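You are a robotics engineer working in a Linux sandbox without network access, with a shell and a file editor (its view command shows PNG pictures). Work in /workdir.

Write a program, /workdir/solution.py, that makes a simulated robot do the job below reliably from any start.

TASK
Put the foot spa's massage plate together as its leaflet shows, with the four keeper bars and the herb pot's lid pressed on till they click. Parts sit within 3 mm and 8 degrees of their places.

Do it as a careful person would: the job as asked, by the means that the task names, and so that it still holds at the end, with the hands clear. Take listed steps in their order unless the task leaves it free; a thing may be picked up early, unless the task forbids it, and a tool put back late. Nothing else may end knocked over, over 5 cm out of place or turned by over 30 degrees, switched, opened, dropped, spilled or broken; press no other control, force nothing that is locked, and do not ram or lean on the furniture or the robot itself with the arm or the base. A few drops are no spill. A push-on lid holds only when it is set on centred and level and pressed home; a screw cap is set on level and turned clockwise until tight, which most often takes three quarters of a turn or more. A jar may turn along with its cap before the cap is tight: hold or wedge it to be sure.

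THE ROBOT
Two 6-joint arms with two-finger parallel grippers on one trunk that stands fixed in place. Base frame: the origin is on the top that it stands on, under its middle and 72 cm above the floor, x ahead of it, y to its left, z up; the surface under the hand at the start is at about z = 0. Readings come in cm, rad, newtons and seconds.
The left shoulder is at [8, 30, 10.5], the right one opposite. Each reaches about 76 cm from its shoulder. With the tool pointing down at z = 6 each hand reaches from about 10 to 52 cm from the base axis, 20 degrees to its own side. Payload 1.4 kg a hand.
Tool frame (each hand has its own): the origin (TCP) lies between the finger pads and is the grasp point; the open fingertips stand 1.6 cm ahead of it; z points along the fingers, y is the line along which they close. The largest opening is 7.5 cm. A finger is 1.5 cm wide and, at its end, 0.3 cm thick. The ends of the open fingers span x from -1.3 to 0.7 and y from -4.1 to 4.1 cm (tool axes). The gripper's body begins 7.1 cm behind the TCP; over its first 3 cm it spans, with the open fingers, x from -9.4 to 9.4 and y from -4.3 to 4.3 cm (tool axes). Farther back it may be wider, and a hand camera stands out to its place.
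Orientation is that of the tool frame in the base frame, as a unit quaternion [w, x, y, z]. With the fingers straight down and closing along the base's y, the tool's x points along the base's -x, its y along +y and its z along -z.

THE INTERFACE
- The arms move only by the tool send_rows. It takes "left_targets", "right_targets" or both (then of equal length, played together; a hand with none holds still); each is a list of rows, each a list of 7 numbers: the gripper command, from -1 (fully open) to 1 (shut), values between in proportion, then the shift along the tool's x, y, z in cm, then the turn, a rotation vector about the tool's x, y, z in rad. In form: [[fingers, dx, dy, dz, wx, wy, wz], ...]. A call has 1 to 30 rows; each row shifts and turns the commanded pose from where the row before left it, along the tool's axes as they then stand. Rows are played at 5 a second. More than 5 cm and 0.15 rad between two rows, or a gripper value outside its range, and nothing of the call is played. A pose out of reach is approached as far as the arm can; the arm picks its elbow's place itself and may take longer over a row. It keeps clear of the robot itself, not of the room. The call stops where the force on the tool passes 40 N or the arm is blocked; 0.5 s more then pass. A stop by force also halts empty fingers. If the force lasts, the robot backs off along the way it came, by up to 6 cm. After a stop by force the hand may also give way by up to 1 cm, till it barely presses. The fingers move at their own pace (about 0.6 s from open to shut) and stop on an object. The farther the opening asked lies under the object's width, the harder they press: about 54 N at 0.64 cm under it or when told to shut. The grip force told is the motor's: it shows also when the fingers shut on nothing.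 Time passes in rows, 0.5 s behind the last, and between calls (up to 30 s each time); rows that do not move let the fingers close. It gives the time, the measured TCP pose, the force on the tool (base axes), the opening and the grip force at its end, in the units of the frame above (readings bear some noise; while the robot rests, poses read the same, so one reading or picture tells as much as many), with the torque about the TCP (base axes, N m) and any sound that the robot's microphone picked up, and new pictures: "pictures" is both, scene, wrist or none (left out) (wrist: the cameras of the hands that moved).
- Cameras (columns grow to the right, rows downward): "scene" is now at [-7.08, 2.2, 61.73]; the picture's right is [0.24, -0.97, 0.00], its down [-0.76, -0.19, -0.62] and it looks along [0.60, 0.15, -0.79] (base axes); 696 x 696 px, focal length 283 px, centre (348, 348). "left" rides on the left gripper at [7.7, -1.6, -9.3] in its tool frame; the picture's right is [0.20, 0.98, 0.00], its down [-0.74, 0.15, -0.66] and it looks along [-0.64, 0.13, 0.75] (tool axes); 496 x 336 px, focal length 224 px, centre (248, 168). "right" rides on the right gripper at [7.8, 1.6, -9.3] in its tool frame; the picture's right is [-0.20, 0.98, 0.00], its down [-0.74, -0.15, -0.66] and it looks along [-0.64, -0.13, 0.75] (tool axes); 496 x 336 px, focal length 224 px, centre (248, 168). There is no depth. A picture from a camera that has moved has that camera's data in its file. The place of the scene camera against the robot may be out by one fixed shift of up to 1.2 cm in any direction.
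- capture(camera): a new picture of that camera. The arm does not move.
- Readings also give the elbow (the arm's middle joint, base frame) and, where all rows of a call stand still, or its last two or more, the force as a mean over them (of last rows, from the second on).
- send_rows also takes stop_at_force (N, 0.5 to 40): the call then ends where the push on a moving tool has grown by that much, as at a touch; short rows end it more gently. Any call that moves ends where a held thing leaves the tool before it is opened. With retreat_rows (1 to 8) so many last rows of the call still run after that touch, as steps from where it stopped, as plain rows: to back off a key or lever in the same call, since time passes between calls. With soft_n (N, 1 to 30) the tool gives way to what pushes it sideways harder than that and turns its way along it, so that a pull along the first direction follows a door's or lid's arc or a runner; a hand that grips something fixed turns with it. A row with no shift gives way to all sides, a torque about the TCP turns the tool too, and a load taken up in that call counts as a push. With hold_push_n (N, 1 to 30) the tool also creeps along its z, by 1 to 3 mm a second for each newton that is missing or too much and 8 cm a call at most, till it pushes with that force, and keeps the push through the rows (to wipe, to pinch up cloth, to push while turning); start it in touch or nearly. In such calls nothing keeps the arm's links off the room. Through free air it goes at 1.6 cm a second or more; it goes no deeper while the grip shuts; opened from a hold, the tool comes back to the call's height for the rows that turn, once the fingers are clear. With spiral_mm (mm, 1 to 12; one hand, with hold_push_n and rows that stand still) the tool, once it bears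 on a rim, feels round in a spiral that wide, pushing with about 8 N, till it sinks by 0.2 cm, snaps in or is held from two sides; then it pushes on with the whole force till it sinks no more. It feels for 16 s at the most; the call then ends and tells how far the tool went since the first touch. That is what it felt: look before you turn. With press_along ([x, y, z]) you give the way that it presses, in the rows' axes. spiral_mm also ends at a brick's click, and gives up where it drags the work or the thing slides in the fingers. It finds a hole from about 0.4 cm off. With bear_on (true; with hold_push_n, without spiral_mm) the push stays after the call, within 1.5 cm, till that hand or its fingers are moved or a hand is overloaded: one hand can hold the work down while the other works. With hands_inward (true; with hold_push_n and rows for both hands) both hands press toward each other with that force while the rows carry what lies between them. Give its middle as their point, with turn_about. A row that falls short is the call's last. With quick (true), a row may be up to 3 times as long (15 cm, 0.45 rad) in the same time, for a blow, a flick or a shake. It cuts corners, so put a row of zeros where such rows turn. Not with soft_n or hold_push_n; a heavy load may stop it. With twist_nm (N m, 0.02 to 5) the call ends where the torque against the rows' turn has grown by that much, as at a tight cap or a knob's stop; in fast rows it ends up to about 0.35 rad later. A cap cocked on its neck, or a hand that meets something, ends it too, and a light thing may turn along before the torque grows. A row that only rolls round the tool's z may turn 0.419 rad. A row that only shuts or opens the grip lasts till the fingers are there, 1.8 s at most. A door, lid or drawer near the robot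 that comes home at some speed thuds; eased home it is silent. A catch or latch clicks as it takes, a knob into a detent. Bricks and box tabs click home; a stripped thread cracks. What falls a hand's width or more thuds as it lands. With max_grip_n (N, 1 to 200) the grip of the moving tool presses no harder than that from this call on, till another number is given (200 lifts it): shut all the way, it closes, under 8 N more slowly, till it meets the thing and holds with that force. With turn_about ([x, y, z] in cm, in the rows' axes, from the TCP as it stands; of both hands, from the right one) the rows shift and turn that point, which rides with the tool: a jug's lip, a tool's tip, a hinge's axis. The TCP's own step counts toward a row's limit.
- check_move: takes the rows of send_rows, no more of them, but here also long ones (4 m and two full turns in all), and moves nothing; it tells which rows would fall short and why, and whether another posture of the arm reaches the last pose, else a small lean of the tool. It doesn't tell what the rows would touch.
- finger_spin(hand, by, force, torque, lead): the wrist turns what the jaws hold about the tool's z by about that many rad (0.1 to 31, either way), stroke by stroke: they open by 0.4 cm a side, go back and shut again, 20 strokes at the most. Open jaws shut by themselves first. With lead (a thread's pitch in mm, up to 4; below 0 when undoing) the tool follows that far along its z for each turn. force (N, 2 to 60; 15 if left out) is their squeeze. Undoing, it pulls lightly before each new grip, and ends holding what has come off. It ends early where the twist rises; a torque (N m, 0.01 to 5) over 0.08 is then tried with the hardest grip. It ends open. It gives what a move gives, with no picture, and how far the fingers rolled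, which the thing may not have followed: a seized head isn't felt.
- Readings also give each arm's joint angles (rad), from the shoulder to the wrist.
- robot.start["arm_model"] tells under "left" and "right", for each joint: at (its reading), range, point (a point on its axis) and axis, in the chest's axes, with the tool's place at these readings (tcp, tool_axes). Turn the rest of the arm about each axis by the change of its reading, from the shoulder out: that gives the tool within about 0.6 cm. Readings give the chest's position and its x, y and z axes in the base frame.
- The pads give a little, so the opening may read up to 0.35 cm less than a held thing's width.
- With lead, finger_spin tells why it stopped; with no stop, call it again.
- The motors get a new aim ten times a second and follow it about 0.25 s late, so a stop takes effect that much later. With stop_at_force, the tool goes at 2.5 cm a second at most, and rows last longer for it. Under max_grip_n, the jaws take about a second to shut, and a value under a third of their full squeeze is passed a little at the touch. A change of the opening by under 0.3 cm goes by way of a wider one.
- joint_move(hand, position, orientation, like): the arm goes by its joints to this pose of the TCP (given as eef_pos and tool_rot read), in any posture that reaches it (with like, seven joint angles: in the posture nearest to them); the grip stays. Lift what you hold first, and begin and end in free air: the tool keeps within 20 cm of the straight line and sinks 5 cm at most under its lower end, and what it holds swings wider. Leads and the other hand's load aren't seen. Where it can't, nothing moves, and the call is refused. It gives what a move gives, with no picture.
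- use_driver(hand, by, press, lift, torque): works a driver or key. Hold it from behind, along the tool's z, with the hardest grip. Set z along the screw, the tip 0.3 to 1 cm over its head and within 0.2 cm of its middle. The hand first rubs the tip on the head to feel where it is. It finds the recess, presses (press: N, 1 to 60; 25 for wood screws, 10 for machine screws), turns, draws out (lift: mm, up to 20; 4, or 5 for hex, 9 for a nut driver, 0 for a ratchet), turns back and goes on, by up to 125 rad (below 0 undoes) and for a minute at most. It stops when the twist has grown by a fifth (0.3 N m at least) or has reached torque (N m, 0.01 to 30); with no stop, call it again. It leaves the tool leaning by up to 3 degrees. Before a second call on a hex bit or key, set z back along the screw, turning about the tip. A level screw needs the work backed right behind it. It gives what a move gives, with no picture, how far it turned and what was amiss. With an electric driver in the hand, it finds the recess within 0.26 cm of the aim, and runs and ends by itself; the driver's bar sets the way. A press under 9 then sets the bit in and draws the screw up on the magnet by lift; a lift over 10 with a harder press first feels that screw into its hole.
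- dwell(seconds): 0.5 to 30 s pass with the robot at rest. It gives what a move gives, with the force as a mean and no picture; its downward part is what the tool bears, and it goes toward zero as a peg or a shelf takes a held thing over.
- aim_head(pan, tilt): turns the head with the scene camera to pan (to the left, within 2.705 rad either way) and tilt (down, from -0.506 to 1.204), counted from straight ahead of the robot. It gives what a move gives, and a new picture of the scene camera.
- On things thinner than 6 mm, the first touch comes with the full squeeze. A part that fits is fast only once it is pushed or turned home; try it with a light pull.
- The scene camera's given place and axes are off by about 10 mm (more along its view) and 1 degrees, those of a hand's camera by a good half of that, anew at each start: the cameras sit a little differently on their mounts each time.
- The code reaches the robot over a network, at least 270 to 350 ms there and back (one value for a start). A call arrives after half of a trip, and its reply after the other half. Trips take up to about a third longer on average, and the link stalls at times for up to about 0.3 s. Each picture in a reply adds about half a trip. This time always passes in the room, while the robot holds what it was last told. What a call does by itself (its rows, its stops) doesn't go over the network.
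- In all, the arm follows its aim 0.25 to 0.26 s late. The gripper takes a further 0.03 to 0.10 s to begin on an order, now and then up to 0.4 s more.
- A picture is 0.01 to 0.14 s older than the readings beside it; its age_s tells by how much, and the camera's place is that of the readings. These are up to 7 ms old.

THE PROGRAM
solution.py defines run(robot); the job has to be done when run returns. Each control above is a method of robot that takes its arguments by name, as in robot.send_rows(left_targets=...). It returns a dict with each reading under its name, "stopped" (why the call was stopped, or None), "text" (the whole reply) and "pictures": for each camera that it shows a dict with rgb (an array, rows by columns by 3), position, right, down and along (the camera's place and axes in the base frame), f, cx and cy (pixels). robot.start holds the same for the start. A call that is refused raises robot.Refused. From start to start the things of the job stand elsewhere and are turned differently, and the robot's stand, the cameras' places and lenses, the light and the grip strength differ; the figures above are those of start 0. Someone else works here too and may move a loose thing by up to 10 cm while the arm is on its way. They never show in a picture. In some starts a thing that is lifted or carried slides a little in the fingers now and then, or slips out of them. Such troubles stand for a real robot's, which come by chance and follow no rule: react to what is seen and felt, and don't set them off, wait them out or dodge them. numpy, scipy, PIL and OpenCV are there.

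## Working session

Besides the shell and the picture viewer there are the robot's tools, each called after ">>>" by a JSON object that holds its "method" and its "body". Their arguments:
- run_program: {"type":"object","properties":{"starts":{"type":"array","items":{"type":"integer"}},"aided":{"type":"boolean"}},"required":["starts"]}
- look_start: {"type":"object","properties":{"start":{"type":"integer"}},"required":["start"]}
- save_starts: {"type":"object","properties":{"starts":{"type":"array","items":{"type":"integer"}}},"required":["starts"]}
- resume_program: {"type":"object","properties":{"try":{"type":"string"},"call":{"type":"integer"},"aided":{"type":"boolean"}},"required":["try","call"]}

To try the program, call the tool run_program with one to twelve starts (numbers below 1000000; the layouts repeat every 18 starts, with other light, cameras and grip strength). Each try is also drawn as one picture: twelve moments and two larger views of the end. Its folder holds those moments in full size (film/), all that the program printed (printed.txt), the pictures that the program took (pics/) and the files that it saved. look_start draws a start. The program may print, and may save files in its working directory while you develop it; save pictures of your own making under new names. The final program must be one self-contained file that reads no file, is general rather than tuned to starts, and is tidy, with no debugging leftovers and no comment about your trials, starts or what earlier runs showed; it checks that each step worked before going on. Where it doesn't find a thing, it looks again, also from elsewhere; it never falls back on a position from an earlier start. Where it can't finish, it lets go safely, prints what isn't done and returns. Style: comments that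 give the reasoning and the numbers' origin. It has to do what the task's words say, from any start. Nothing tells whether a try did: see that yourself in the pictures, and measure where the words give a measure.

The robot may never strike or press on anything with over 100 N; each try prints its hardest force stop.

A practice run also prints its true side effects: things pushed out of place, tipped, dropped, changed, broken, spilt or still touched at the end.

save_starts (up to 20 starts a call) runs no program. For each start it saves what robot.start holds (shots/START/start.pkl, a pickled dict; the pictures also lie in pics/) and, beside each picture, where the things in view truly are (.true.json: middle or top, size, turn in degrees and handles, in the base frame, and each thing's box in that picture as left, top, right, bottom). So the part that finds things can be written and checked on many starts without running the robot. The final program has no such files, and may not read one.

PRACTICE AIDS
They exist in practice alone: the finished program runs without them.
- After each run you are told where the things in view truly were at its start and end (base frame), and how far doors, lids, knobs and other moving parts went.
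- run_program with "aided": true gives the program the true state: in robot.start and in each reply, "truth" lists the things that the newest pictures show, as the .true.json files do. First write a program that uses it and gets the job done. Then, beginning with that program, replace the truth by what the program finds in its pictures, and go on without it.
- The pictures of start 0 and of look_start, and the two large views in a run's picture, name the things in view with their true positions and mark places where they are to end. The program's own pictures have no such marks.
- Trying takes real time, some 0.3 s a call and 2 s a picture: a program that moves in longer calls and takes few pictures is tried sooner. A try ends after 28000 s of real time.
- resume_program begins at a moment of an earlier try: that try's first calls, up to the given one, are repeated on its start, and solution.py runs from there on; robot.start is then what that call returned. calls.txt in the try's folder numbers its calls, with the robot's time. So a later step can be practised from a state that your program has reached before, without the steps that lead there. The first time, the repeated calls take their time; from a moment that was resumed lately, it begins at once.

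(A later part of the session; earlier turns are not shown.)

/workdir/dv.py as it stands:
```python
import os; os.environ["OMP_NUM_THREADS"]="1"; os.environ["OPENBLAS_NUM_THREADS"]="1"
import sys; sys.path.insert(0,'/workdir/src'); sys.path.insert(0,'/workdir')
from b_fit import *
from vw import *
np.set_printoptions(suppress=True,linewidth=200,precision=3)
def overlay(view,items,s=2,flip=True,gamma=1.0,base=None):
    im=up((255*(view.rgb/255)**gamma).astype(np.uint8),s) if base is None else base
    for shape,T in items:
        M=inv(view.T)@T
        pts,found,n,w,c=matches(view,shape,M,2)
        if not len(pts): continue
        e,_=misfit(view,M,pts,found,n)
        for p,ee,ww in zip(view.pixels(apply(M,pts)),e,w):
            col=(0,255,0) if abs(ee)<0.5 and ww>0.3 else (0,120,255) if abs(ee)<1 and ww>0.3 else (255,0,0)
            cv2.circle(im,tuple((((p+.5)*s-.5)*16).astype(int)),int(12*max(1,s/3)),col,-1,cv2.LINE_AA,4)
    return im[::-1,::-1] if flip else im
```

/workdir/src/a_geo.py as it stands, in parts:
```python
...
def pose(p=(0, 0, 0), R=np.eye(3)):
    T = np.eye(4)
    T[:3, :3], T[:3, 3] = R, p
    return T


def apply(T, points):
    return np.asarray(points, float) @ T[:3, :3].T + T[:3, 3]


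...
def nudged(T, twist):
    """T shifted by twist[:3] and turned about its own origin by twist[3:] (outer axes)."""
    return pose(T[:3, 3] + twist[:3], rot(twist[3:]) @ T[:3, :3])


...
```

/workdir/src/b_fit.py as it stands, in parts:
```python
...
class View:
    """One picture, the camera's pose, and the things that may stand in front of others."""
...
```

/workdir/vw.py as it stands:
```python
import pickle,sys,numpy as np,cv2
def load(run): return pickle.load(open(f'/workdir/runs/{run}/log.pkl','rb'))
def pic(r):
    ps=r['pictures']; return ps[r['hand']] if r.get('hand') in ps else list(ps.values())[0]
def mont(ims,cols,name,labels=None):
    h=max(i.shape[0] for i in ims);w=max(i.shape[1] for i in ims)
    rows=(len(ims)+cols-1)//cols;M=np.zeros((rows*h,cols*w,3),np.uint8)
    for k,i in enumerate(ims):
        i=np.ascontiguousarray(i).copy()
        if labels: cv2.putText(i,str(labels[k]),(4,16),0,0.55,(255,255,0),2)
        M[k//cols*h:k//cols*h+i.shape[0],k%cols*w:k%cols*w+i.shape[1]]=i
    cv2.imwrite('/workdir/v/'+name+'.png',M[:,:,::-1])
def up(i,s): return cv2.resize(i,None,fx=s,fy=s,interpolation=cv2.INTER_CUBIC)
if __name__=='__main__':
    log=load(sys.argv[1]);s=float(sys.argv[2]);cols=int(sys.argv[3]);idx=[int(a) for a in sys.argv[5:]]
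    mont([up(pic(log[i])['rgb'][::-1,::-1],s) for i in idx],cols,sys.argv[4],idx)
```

View /workdir/v/a.png

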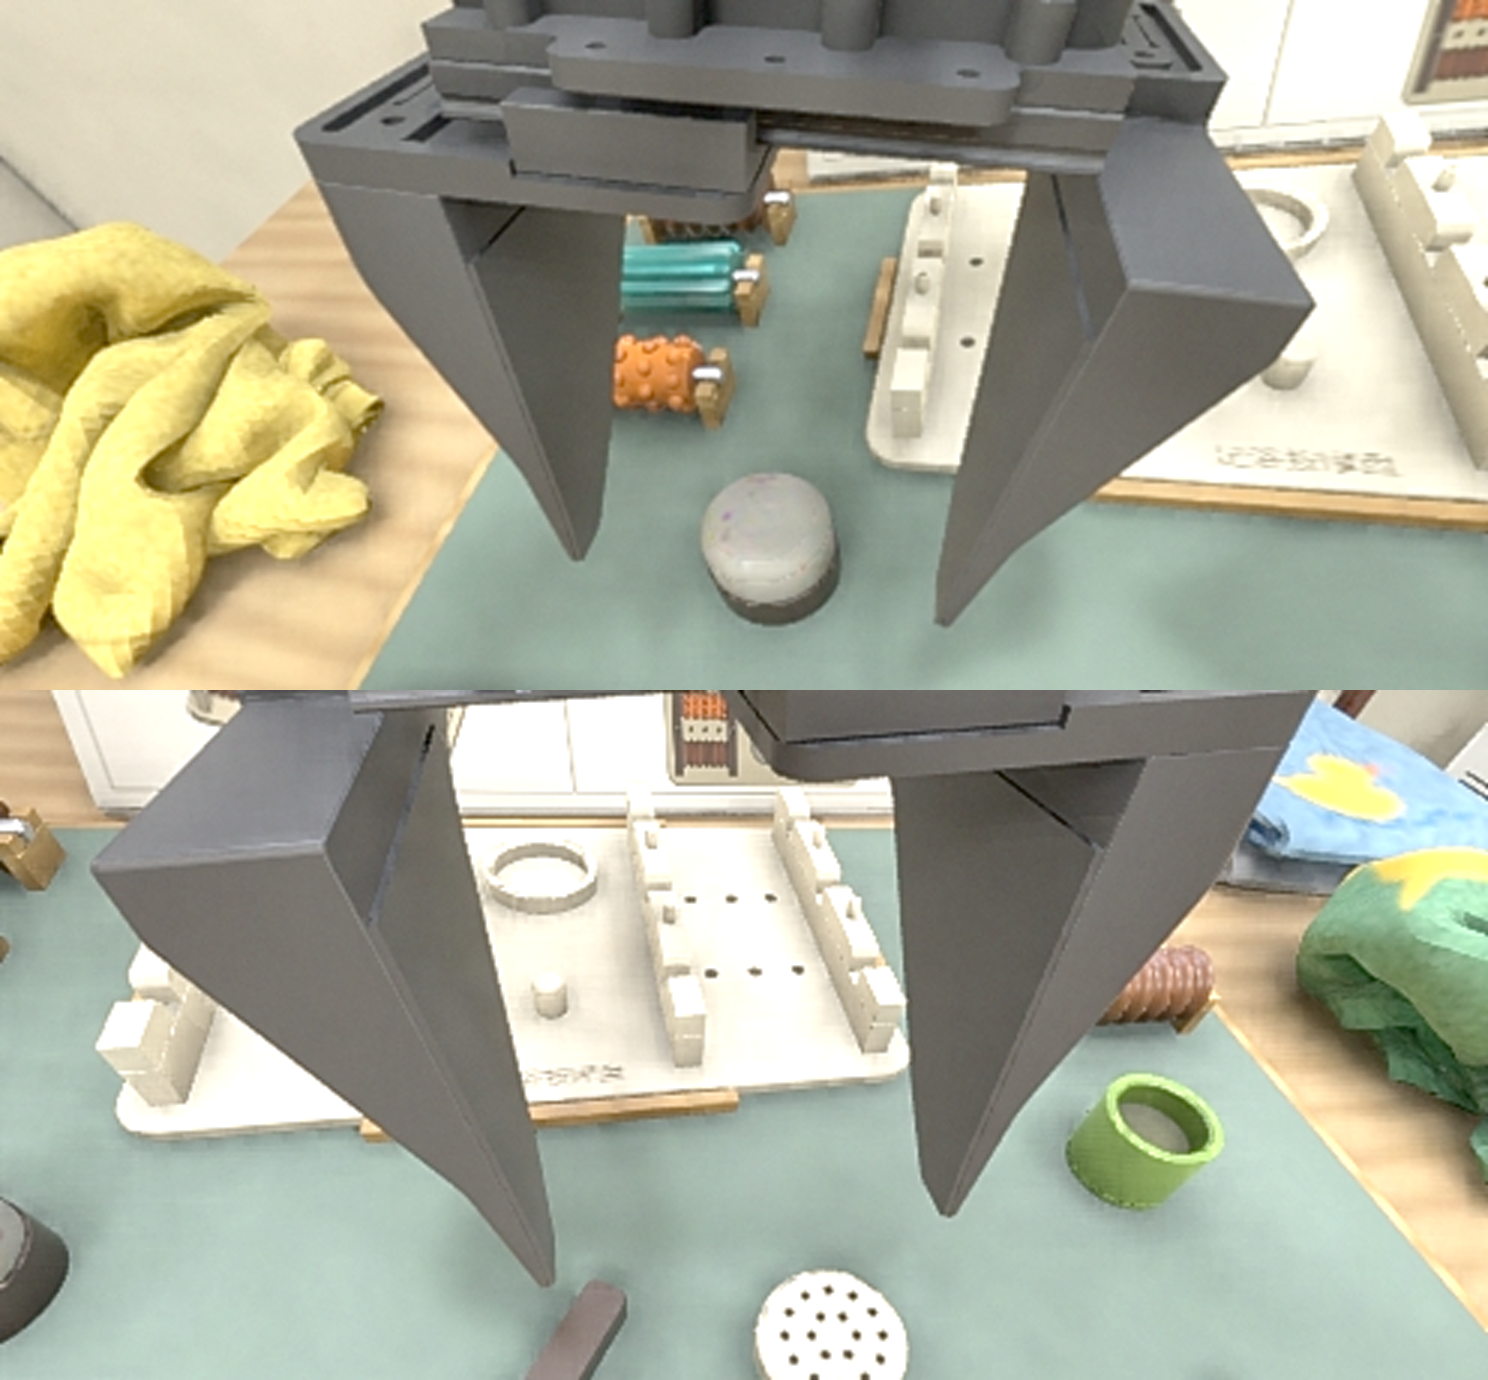

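View /workdir/v/b.png

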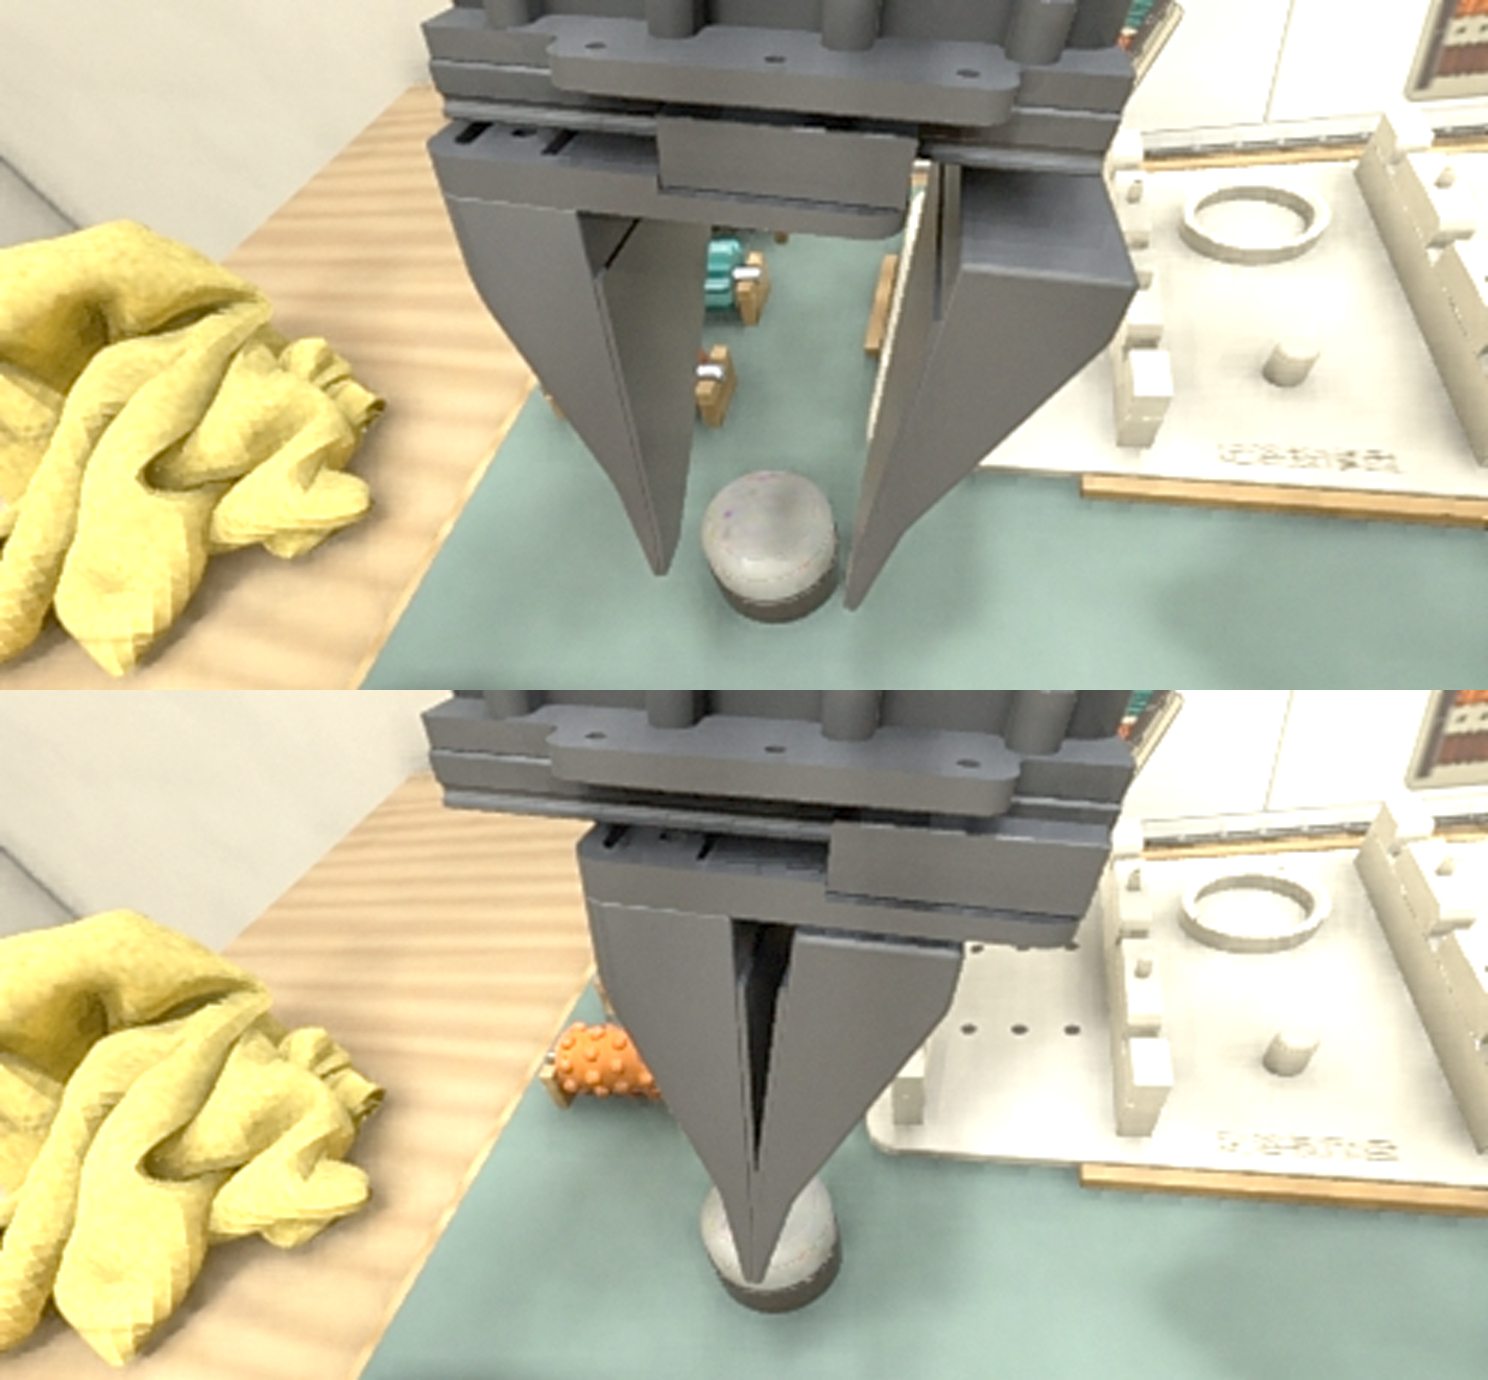

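View /workdir/v/c.png

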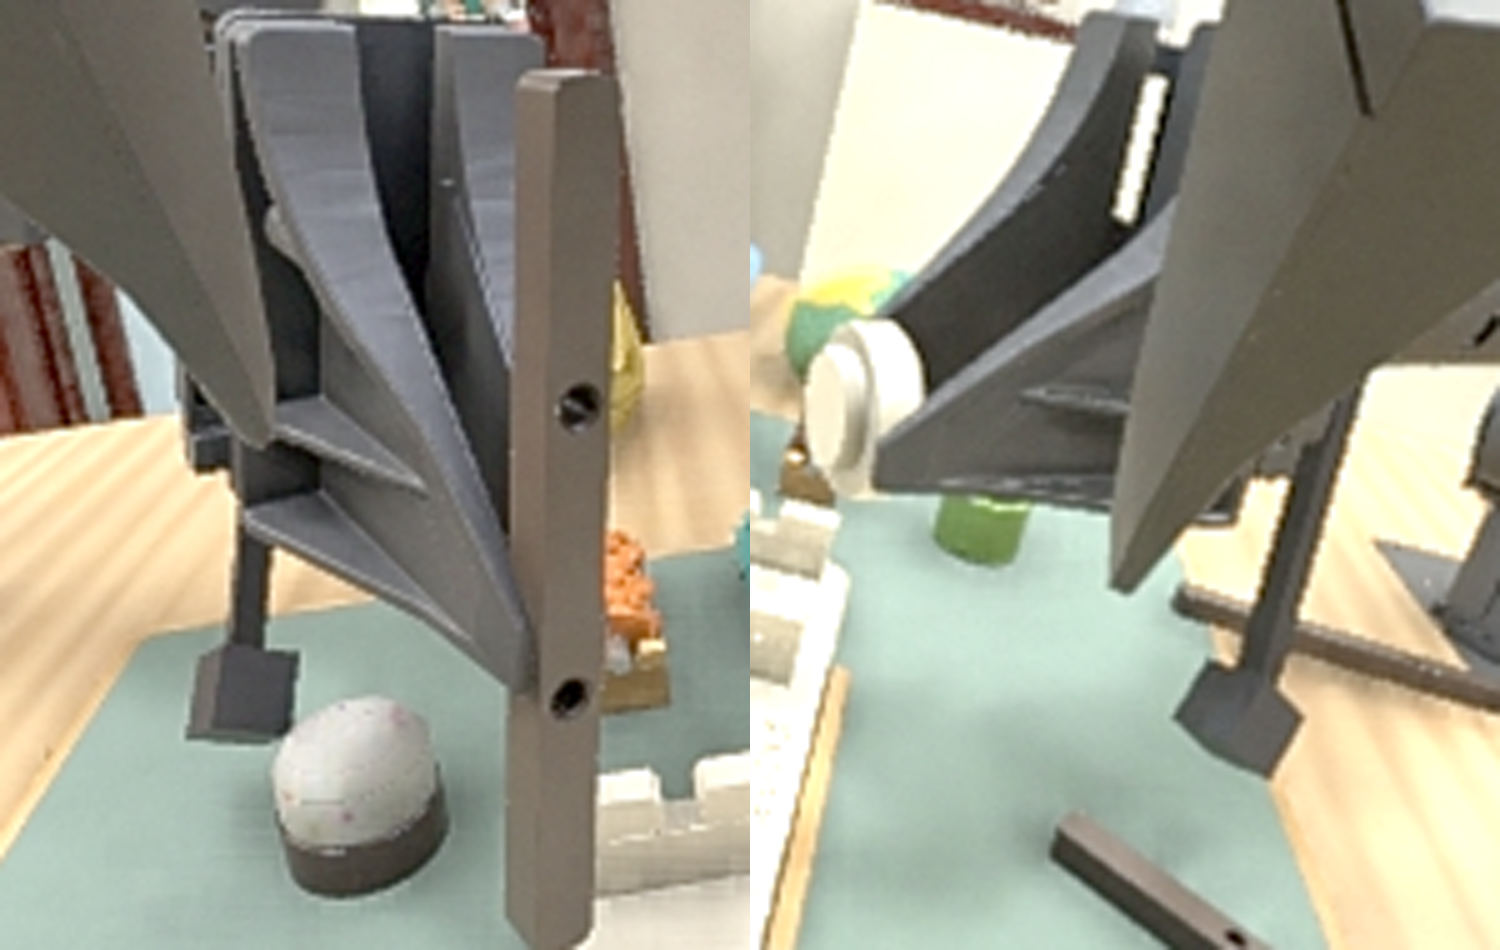

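```bash
cd /workdir; cat > /tmp/f0.py <<'E'
import sys; sys.path.insert(0,'/workdir')
from dv import *; from kin import q2R
from scipy.optimize import least_squares
for s in range(0,18,3):
    st=pickle.load(open(f'shots/{s}/start.pkl','rb'))
    for h in ('left','right'):
        v=View(st['pictures'][h]);X=inv(pose(st[h+'_eef_pos'],q2R(st[h+'_tool_rot'])))@v.told
        print(s,h,X[:3,3],X[:3,2],X[:3,0],v.f)
log=load('005_start3')
# name: finger(+1 bracket), pixel per picture
obs={54:(0,{'tipA':(579,560),'farA':(601,522),'kinkA':(525,478),'shA':(352,262),'baseA':(318,185),'inA':(440,197),'padA':(470,264),'tipB':(944,627),'farB':(937,580),'kinkB':(1015,553),'shB':(1275,362),'baseB':(1313,307),'inB':(1129,289),'padB':(1090,345)}),
56:(0,{'tipA':(661,575),'farA':(678,532),'kinkA':(611,487),'shA':(472,272),'baseA':(447,197),'inA':(577,212),'padA':(598,272),'tipB':(850,610),'kinkB':(912,528),'shB':(1112,340),'baseB':(1136,288),'inB':(962,266),'padB':(941,320)}),
58:(690,{'tipA':(750,1281),'kinkA':(712,1187),'shA':(603,980),'baseA':(588,903),'inA':(730,917),'tipB':(758,1282),'kinkB':(795,1203),'shB':(950,1010),'baseB':(963,955),'inB':(795,938)}),
61:(690,{'tipA':(948,1217),'farA':(923,1178),'kinkA':(1010,1122),'shA':(1232,845),'baseA':(1285,745),'inA':(1143,757),'padA':(1105,850),'tipB':(546,1285),'farB':(553,1238),'kinkB':(466,1195),'shB':(143,945),'baseB':(93,868),'inB':(324,848),'padB':(370,925)})}
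names=sorted(obs[54][1]);X0={}
for h,i in (('left',54),('right',61)):
    r=log[i];X0[h]=inv(pose(r[h+'_eef_pos'],q2R(r[h+'_tool_rot'])))@View(pic(r)).told
def res(x):
    out=[];V=dict(zip(names,x[12:].reshape(-1,3)))
    for i,(oy,o) in obs.items():
        r=log[i];h=r['hand'];k=0 if h=='left' else 6;X=nudged(X0[h],x[k:k+6]);w={54:7.5,56:3.75,58:0,61:7.5}[i];f=pic(r)['f']
        for n,(a,b) in o.items():
            p=V[n].copy();p[1]=(p[1]+w/2)*(1 if n[-1]=='A' else -1)*(1 if h=='left' else -1)
            c=apply(inv(X),p);out+=[f*c[0]/c[2]+248-(496-(a+.5)/3),f*c[1]/c[2]+168-(336-(b-oy+.5)/3)]
    out+=list(x[:12]/np.tile([.5,.5,.5,.01,.01,.01],2)*.5)
    for n in ('tip','kink','sh','far'): out+=list((V[n+'A']-V[n+'B'])*10)
    out+=[(V['tipA'][2]-1.6)*10]
    return np.array(out)
r=least_squares(res,np.r_[np.zeros(12),np.tile([0,.5,-1.],len(names))])
print(r.fun.std(),r.x[:12]*np.tile([1,1,1,57.3,57.3,57.3],2))
for n,p in zip(names,r.x[12:].reshape(-1,3)): print(n,p)
E
python3 /tmp/f0.py
```

```text
0 left [ 7.735 -1.603 -9.428] [-0.643  0.136  0.754] [ 0.205  0.979 -0.001] 223.8
0 right [ 7.791  1.597 -9.37 ] [-0.643 -0.134  0.754] [-0.203  0.979  0.001] 223.8
3 left [ 7.768 -1.623 -9.399] [-0.643  0.134  0.754] [0.204 0.979 0.   ] 223.8
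3 right [ 7.686  1.604 -9.423] [-0.643 -0.133  0.754] [-0.204  0.979 -0.   ] 223.8
6 left [ 7.738 -1.603 -9.409] [-0.644  0.134  0.754] [ 0.204  0.979 -0.   ] 223.8
6 right [ 7.778  1.634 -9.423] [-0.642 -0.133  0.755] [-0.202  0.979 -0.   ] 223.8
9 left [ 7.766 -1.574 -9.397] [-0.645  0.133  0.753] [0.205 0.979 0.002] 223.8
9 right [ 7.715  1.639 -9.399] [-0.644 -0.134  0.753] [-0.202  0.979  0.001] 223.8
12 left [ 7.751 -1.636 -9.406] [-0.643  0.132  0.754] [0.205 0.979 0.003] 223.8
12 right [ 7.804  1.619 -9.377] [-0.645 -0.134  0.753] [-0.203  0.979  0.   ] 223.8
15 left [ 7.743 -1.649 -9.434] [-0.644  0.134  0.753] [0.204 0.979 0.   ] 223.8
15 right [ 7.778  1.644 -9.413] [-0.642 -0.132  0.755] [-0.202  0.979 -0.   ] 223.8
0.7293665956379192 [ 0.158  0.332 -0.67   0.413  0.115 -0.148 -0.158  0.016  0.823 -0.473 -0.09   0.056]
baseA [ 0.332  2.225 -6.149]
baseB [ 0.348  2.366 -5.976]
farA [-0.876  0.051  1.704]
farB [-0.868 -0.02   1.723]
inA [ 0.39   0.434 -6.178]
inB [ 0.408  0.412 -6.001]
kinkA [ 0.019  0.891 -0.601]
kinkB [-0.     0.792 -0.702]
padA [ 0.3    0.405 -5.236]
padB [ 0.154  0.394 -5.099]
shA [ 0.335  2.222 -5.093]
shB [ 0.355  2.39  -5.251]
tipA [0.321 0.091 1.598]
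tipB [0.327 0.095 1.595]
```

```bash
cd /workdir; ls; ls src runs; cat src/a_geo.py; cat src/b_fit.py
```

```text
__pycache__
ba.py
cal0.pkl
cal_plate.py
dv.py
ex.py
kin.py
pics
runs
shots
solution.py
src
start0
v
vw.py
runs:
002_start1
003_start0
004_start0
005_start3

src:
a_geo.py
b_fit.py
import itertools

import cv2
import numpy as np
from scipy.spatial import ConvexHull
from scipy.spatial.transform import Rotation

# --------------------------------------------------------------------------------------
# Poses: 4 x 4 matrices, lengths in cm.
# --------------------------------------------------------------------------------------

EX, EY, EZ = np.eye(3)
DEG = np.pi / 180
inv = np.linalg.inv
norm = np.linalg.norm


def unit(v):
    return v / (norm(v, axis=-1, keepdims=True) + 1e-12)


def rot(vector):
    return cv2.Rodrigues(np.asarray(vector, float))[0]


def rotvec(R):
    return Rotation.from_matrix(R).as_rotvec()


def pose(p=(0, 0, 0), R=np.eye(3)):
    T = np.eye(4)
    T[:3, :3], T[:3, 3] = R, p
    return T


def apply(T, points):
    return np.asarray(points, float) @ T[:3, :3].T + T[:3, 3]


def shifted(T, shift):
    return pose(T[:3, 3] + shift, T[:3, :3])


def nudged(T, twist):
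    """T shifted by twist[:3] and turned about its own origin by twist[3:] (outer axes)."""
    return pose(T[:3, 3] + twist[:3], rot(twist[3:]) @ T[:3, :3])


def twist_between(A, B):
    """The twist that nudges A to B."""
    return np.r_[B[:3, 3] - A[:3, 3], rotvec(B[:3, :3] @ A[:3, :3].T)]


def turn_between(a, b):
    """The least turn that takes direction a to direction b."""
    axis = np.cross(a, b)
    return rot(unit(axis) * np.arctan2(norm(axis), a @ b))


def yawed(p, yaw):
    return pose(p, rot(EZ * yaw))


def yaw_of(T):
    return np.arctan2(T[1, 0], T[0, 0])
from a_geo import *
# --------------------------------------------------------------------------------------
# Model fitting: a thing's pose from the edges and dark spots that it shows in a picture.
# --------------------------------------------------------------------------------------


class Shape:
    """What a thing shows (edges, outlines of round parts, dark spots) and what it hides."""

    def __init__(self):
        self.edges = np.zeros((0, 10))   # point, direction, way to the brighter side, curve number
        self.spots = np.zeros((0, 4))    # middle, radius
        self.cones = []
        self.solids = []
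        self.curves = 0

    def add_curve(self, points, along, bright):
        rows = np.zeros((len(points), 10))
        rows[:, :3], rows[:, 3:6], rows[:, 6:9], rows[:, 9] = points, along, bright, self.curves
        self.edges = np.vstack([self.edges, rows])
        self.curves += 1

    def line(self, a, b, bright=(0, 0, 0), count=None):
        a, b = np.array(a, float), np.array(b, float)
        count = count or max(2, round(norm(b - a) / 0.35))
        self.add_curve(a + np.outer((np.arange(count) + 0.5) / count, b - a), unit(b - a), bright)

    def circle(self, middle, radius, bright=0, count=40, arc=(0, 2 * np.pi)):
        """A level circle; bright is 1 where its inside is the brighter side, -1 for its outside."""
        a = arc[0] + (np.arange(count) + 0.5) / count * (arc[1] - arc[0])
        out = np.c_[np.cos(a), np.sin(a), 0 * a]
        self.add_curve(middle + radius * out, np.cross(EZ, out), -bright * out)

    def cone(self, middle, low, high, bright=0, count=4):
        """The two outlines of an upright cone's side, between two (height, radius) pairs."""
        self.cones.append((np.array(middle, float), low, high, bright, count, self.curves))
        self.curves += 1

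    def solid(self, corners):
        self.solids.append(np.unique(ConvexHull(corners).equations.round(5), axis=0))

    def box(self, xs, ys, zs):
        self.solid(list(itertools.product(xs, ys, zs)))

    def drum(self, middle, *levels):
        """An upright round solid through (height, radius) pairs."""
        a = np.arange(20) * np.pi / 10
        self.solid([(middle[0] + r * np.cos(t), middle[1] + r * np.sin(t), z)
                    for z, r in levels for t in a])

    def edges_from(self, eye):
        """All edge samples, with the cones' outlines as they are seen from that point."""
        parts = [self.edges]
        for middle, (z0, r0), (z1, r1), bright, count, curve in self.cones:
            e, slope = eye - np.r_[middle, z0], (r1 - r0) / (z1 - z0)
            cosine = (r0 + slope * e[2]) / (norm(e[:2]) + 1e-9)
            t = (np.arange(count) + 0.5) / count
            for side in (-1, 1):
                a = np.arctan2(e[1], e[0]) + side * np.arccos(np.clip(cosine, -1, 1))
                out = np.array([np.cos(a), np.sin(a), 0])
                rows = np.zeros((count, 10))
                rows[:, :3] = np.r_[middle, 0] + np.outer(r0 + t * (r1 - r0), out) + np.outer(z0 + t * (z1 - z0), EZ)
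                rows[:, 3:6], rows[:, 6:9], rows[:, 9] = unit(EZ + slope * out), -bright * out, curve
                parts.append(rows)
        return np.vstack(parts)

    def hides(self, eye, points, grow):
        """Which points lie behind the solids, grown by that much (all in the shape's frame)."""
        if not self.solids or not len(points):
            return np.zeros(len(points), bool)
        planes = np.vstack(self.solids)
        first = np.cumsum([0] + [len(s) for s in self.solids[:-1]])
        rate = (points - eye) @ planes[:, :3].T
        rate[np.abs(rate) < 1e-9] = 1e-9
        t = (grow - planes[:, 3] - planes[:, :3] @ eye) / rate
        enter = np.maximum.reduceat(np.where(rate < 0, t, 0), first, axis=1)
        leave = np.minimum.reduceat(np.where(rate > 0, t, 1), first, axis=1)
        return (enter < leave).any(axis=1)


class View:
    """One picture, the camera's pose, and the things that may stand in front of others."""

    def __init__(self, picture, T=None, screens=()):
        self.rgb = picture["rgb"].astype(np.float32)
        self.smooth = cv2.GaussianBlur(self.rgb, (0, 0), 0.6)
        self.grey = self.smooth.mean(axis=2)
        self.f = picture["f"]
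        self.centre = np.array([picture["cx"], picture["cy"]]) - 0.5
        axes = np.array([picture["right"], picture["down"], picture["along"]]).T
        self.told = pose(picture["position"], Rotation.from_matrix(axes).as_matrix())
        self.T = self.told if T is None else T
        self.screens = list(screens)     # (shape, pose in the camera's frame, margin)

    def pixels(self, points):
        """Pixels of points given in the camera's frame."""
        return self.f * points[..., :2] / np.maximum(points[..., 2:], 0.1) + self.centre

    def inside(self, points, border=3):
        uv = self.pixels(points)
        size = np.array(self.rgb.shape[1::-1]) - 1
        return (points[:, 2] > 2) & (uv > border).all(axis=1) & (uv < size - border).all(axis=1)

    def shows(self, shape, M, points):
        """Which of a shape's points can be seen; M is its pose in the camera's frame."""
        seen = self.inside(apply(M, points))
        for other, N, grow in [(shape, M, -0.03)] + self.screens:
            to_other = inv(N)
            seen[seen] = ~other.hides(to_other[:3, 3], apply(to_other @ M, points[seen]), grow)
        return seen

    def outline(self, shape, M):
        """The visible edge samples: rows, pixels, normals in the picture and whether those
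        point to the brighter side (1) or that isn't known (0)."""
        rows = shape.edges_from(inv(M)[:3, 3])
        rows = rows[self.shows(shape, M, rows[:, :3])]
        uv = self.pixels(apply(M, rows[:, :3]))
        along = self.pixels(apply(M, rows[:, :3] + 0.01 * rows[:, 3:6])) - uv
        normal = unit(along)[:, ::-1] * [1, -1]
        across = self.pixels(apply(M, rows[:, :3] + 0.01 * rows[:, 6:9])) - uv
        side = np.sign((across * normal).sum(axis=1))
        normal[side < 0] *= -1
        return rows, uv, normal, np.abs(side)


def sample(image, uv):
    """The picture's values between its pixels."""
    flat = uv.reshape(len(uv), -1, 2).astype(np.float32)
    values = cv2.remap(image, flat, None, cv2.INTER_CUBIC, borderMode=cv2.BORDER_REPLICATE)
    return values.reshape(uv.shape[:-1] + image.shape[2:])


def find_edges(view, uv, normal, signed, reach):
    """Across each sample, the offset in pixels of the likeliest colour step, and its strength."""
    steps = np.arange(-reach - 1, reach + 1.01, 0.5)
    along = normal[:, ::-1] * [1, -1]
    grid = (uv[:, None, None] + steps[None, :, None, None] * normal[:, None, None]
            + np.array([-1, 0, 1])[None, None, :, None] * along[:, None, None])
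    profile = sample(view.smooth, grid).mean(axis=2)
    slope = profile[:, 2:] - profile[:, :-2]
    size = norm(slope, axis=2) / np.sqrt(3)
    size[(signed[:, None] > 0) & (slope.sum(axis=2) < 0)] = 0
    left, mid, right = size[:, :-2], size[:, 1:-1], size[:, 2:]
    where = steps[2:-2] + 0.25 * (left - right) / np.minimum(left - 2 * mid + right, -1e-6)
    # Contrast counts relative to the brightness, so that edges in shadow weigh as much.
    strength = mid / (20 + profile.mean(axis=2)[:, 2:-2])
    liking = np.where((mid >= left) & (mid > right), np.sqrt(strength), 0)
    best = (liking * np.exp(-0.5 * (np.clip(where, -99, 99) / (0.6 * reach)) ** 2)).argmax(axis=1)
    each = np.arange(len(uv))
    return where[each, best], liking[each, best] ** 2


def find_spots(view, uv, radius, reach):
    """The middle of the dark spot nearest to each pixel, and how much darker than its rim it is."""
    found, depth = uv.copy(), np.zeros(len(uv))
    for i, (at, r) in enumerate(zip(uv, radius)):
        half = int(reach + 2 * r + 4)
        patch = cv2.getRectSubPix(view.grey, (2 * half + 1, 2 * half + 1), tuple(at.round()))
        log = np.log(patch + 10)
        dark = cv2.GaussianBlur(log, (0, 0), 1.1 * r + 0.6) - cv2.GaussianBlur(log, (0, 0), 0.55 * r + 0.2)
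        y, x = np.mgrid[-half:half + 1, -half:half + 1]
        peaks = (dark == cv2.dilate(dark, np.ones((3, 3)))) & (np.hypot(x, y) <= reach + 0.8)
        liking = np.where(peaks, dark * np.exp(-0.5 * (x * x + y * y) / (reach + 1) ** 2), 0)
        v, u = np.unravel_index(liking.argmax(), liking.shape)
        if liking[v, u] > 0:
            near = np.hypot(x - x[v, u], y - y[v, u]) <= 1.2 * r + 1
            mass = np.maximum(dark - 0.4 * dark[v, u], 0) * near
            found[i] = at.round() + [(mass * x).sum() / mass.sum(), (mass * y).sum() / mass.sum()]
            depth[i] = dark[v, u]
    return found, depth


def matches(view, shape, M, reach):
    """Pairs of model and picture: (model points, pixels, normals, weights, curve numbers)."""
    rows, uv, normal, signed = view.outline(shape, M)
    out = [(np.zeros((0, 3)), np.zeros((0, 2)), np.zeros((0, 2)), np.zeros(0), np.zeros(0))]
    if len(rows):
        offset, strength = find_edges(view, uv, normal, signed, reach)
        # Below 1 % of contrast a step is grain; from 5 % on it is a sure edge.
        weight = np.clip((strength - 0.01) / 0.04, 0, 1)
        out.append((rows[:, :3], uv + np.where(weight > 0, offset, 0)[:, None] * normal, normal, weight, rows[:, 9]))
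    spots = shape.spots
    if len(spots):
        rim = spots[:, None, :3] + spots[:, None, 3:] * np.array([EX, -EX, EY, -EY])
        spots = spots[view.shows(shape, M, rim.reshape(-1, 3)).reshape(-1, 4).all(axis=1)]
    if len(spots):
        points = apply(M, spots[:, :3])
        found, depth = find_spots(view, view.pixels(points), 0.85 * view.f * spots[:, 3] / points[:, 2], reach)
        # A spot's middle averages over its whole rim: it is worth about four edge samples.
        weight = 4 * np.clip((depth - 0.03) / 0.05, 0, 1)
        for normal in np.eye(2):
            out.append((spots[:, :3], found, np.tile(normal, (len(spots), 1)), weight, -np.ones(len(spots))))
    return [np.concatenate(column) for column in zip(*out)]


def misfit(view, M, points, found, normal):
    """Distances in pixels, and their rates for a twist of M in the camera's axes."""
    X = apply(M, points)
    error = ((view.pixels(X) - found) * normal).sum(axis=1)
    rate = np.c_[normal, -(normal * X[:, :2]).sum(axis=1) / X[:, 2]] * (view.f / X[:, 2:])
    return error, np.c_[rate, np.cross(X - M[:3, 3], rate)]


def spread(shift, turn, axes=np.eye(3)):
    """The information matrix of a pose that is known to so many cm and degrees along these axes."""
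    sigma = np.r_[np.ones(3) * shift, np.ones(3) * turn * DEG]
    B = np.kron(np.eye(2), axes)
    return B @ np.diag(sigma ** -2.0) @ B.T


class Fit:
    """A fitted pose T, the share of its visible samples that the picture bears out, and their number."""

    def __init__(self, T, share, count, information):
        self.T, self.share, self.count, self.information = T, share, count, information


def refine(view, shape, T, expected, information, reaches=(6, 4, 3, 2, 2)):
    """Moves the pose T till the shape lies on the picture's edges, held by what is expected."""
    to_camera = inv(view.T)
    B = np.kron(np.eye(2), to_camera[:3, :3])
    share, count, H = 0, 0, information
    for reach in reaches:
        points, found, normal, weight, _ = matches(view, shape, to_camera @ T, reach)
        if len(points) < 8:
            return Fit(T, 0, 0, information)
        for _ in range(3):
            error, rate = misfit(view, to_camera @ T, points, found, normal)
            rate = rate @ B
            w = weight / (1 + (error / (0.3 * reach)) ** 2) ** 2
            H = rate.T @ (w[:, None] * rate) + information
            pull = information @ twist_between(T, expected) - rate.T @ (w * error)
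            T = nudged(T, np.linalg.solve(H, pull))
        count = len(points)
        share = np.mean(np.minimum(weight, 1) * (np.abs(error) < 1))
    return Fit(T, share, count, H)


def edge_maps(view):
    """Edge strength for eight directions, softened so that a near miss still scores."""
    if not hasattr(view, "maps"):
        log = np.log(view.smooth + 20)
        gx, gy = (cv2.Sobel(log, cv2.CV_32F, *d) / 8 for d in ((1, 0), (0, 1)))
        view.maps = []
        for a in np.arange(8) * np.pi / 8:
            across = norm(gx * np.cos(a) + gy * np.sin(a), axis=2)
            along = norm(gy * np.cos(a) - gx * np.sin(a), axis=2)
            clean = np.minimum(np.maximum(across - 1.5 * along, 0), 0.08).astype(np.float32)
            view.maps.append(cv2.GaussianBlur(cv2.dilate(clean, np.ones((2, 2))), (0, 0), 1.2))
        view.maps = np.array(view.maps)
    return view.maps


def slide(view, shape, T, radius, keep=2):
    """The best (score, pose) pairs for the shape when it is slid across the picture."""
    M = inv(view.T) @ T
    rows, uv, normal, _ = view.outline(shape, M)
    if len(rows) < 8:
        return []
    maps = np.pad(edge_maps(view), ((0, 0), (radius, radius), (radius, radius)), constant_values=0.01)
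    bins = np.round(np.arctan2(normal[:, 1], normal[:, 0]) * 8 / np.pi).astype(int) % 8
    score = np.zeros((2 * radius + 1,) * 2, np.float32)
    for b, (u, v) in zip(bins, uv.round().astype(int)):
        score += maps[b, v:v + 2 * radius + 1, u:u + 2 * radius + 1]
    peaks = np.argwhere(score == cv2.dilate(score, np.ones((7, 7))))
    middle = uv.mean(axis=0) - view.centre
    out = []
    for v, u in sorted(peaks, key=lambda p: -score[tuple(p)])[:keep]:
        turn = turn_between(np.r_[middle, view.f], np.r_[middle + [u - radius, v - radius], view.f])
        out.append((score[v, u] / len(rows), view.T @ pose(R=turn) @ M))
    return out


def locate(view, shape, expected, information, guesses, radius, tries=5):
    """Slides each guess over the picture, refines the most promising ones and gives the best fit."""
    starts = sorted((s for T in guesses for s in slide(view, shape, T, radius)), key=lambda s: -s[0])
    fits = [refine(view, shape, T, expected, information) for _, T in starts[:tries]]
    return max(fits, key=lambda fit: fit.share * fit.count ** 0.25, default=Fit(expected, 0, 0, information))
```

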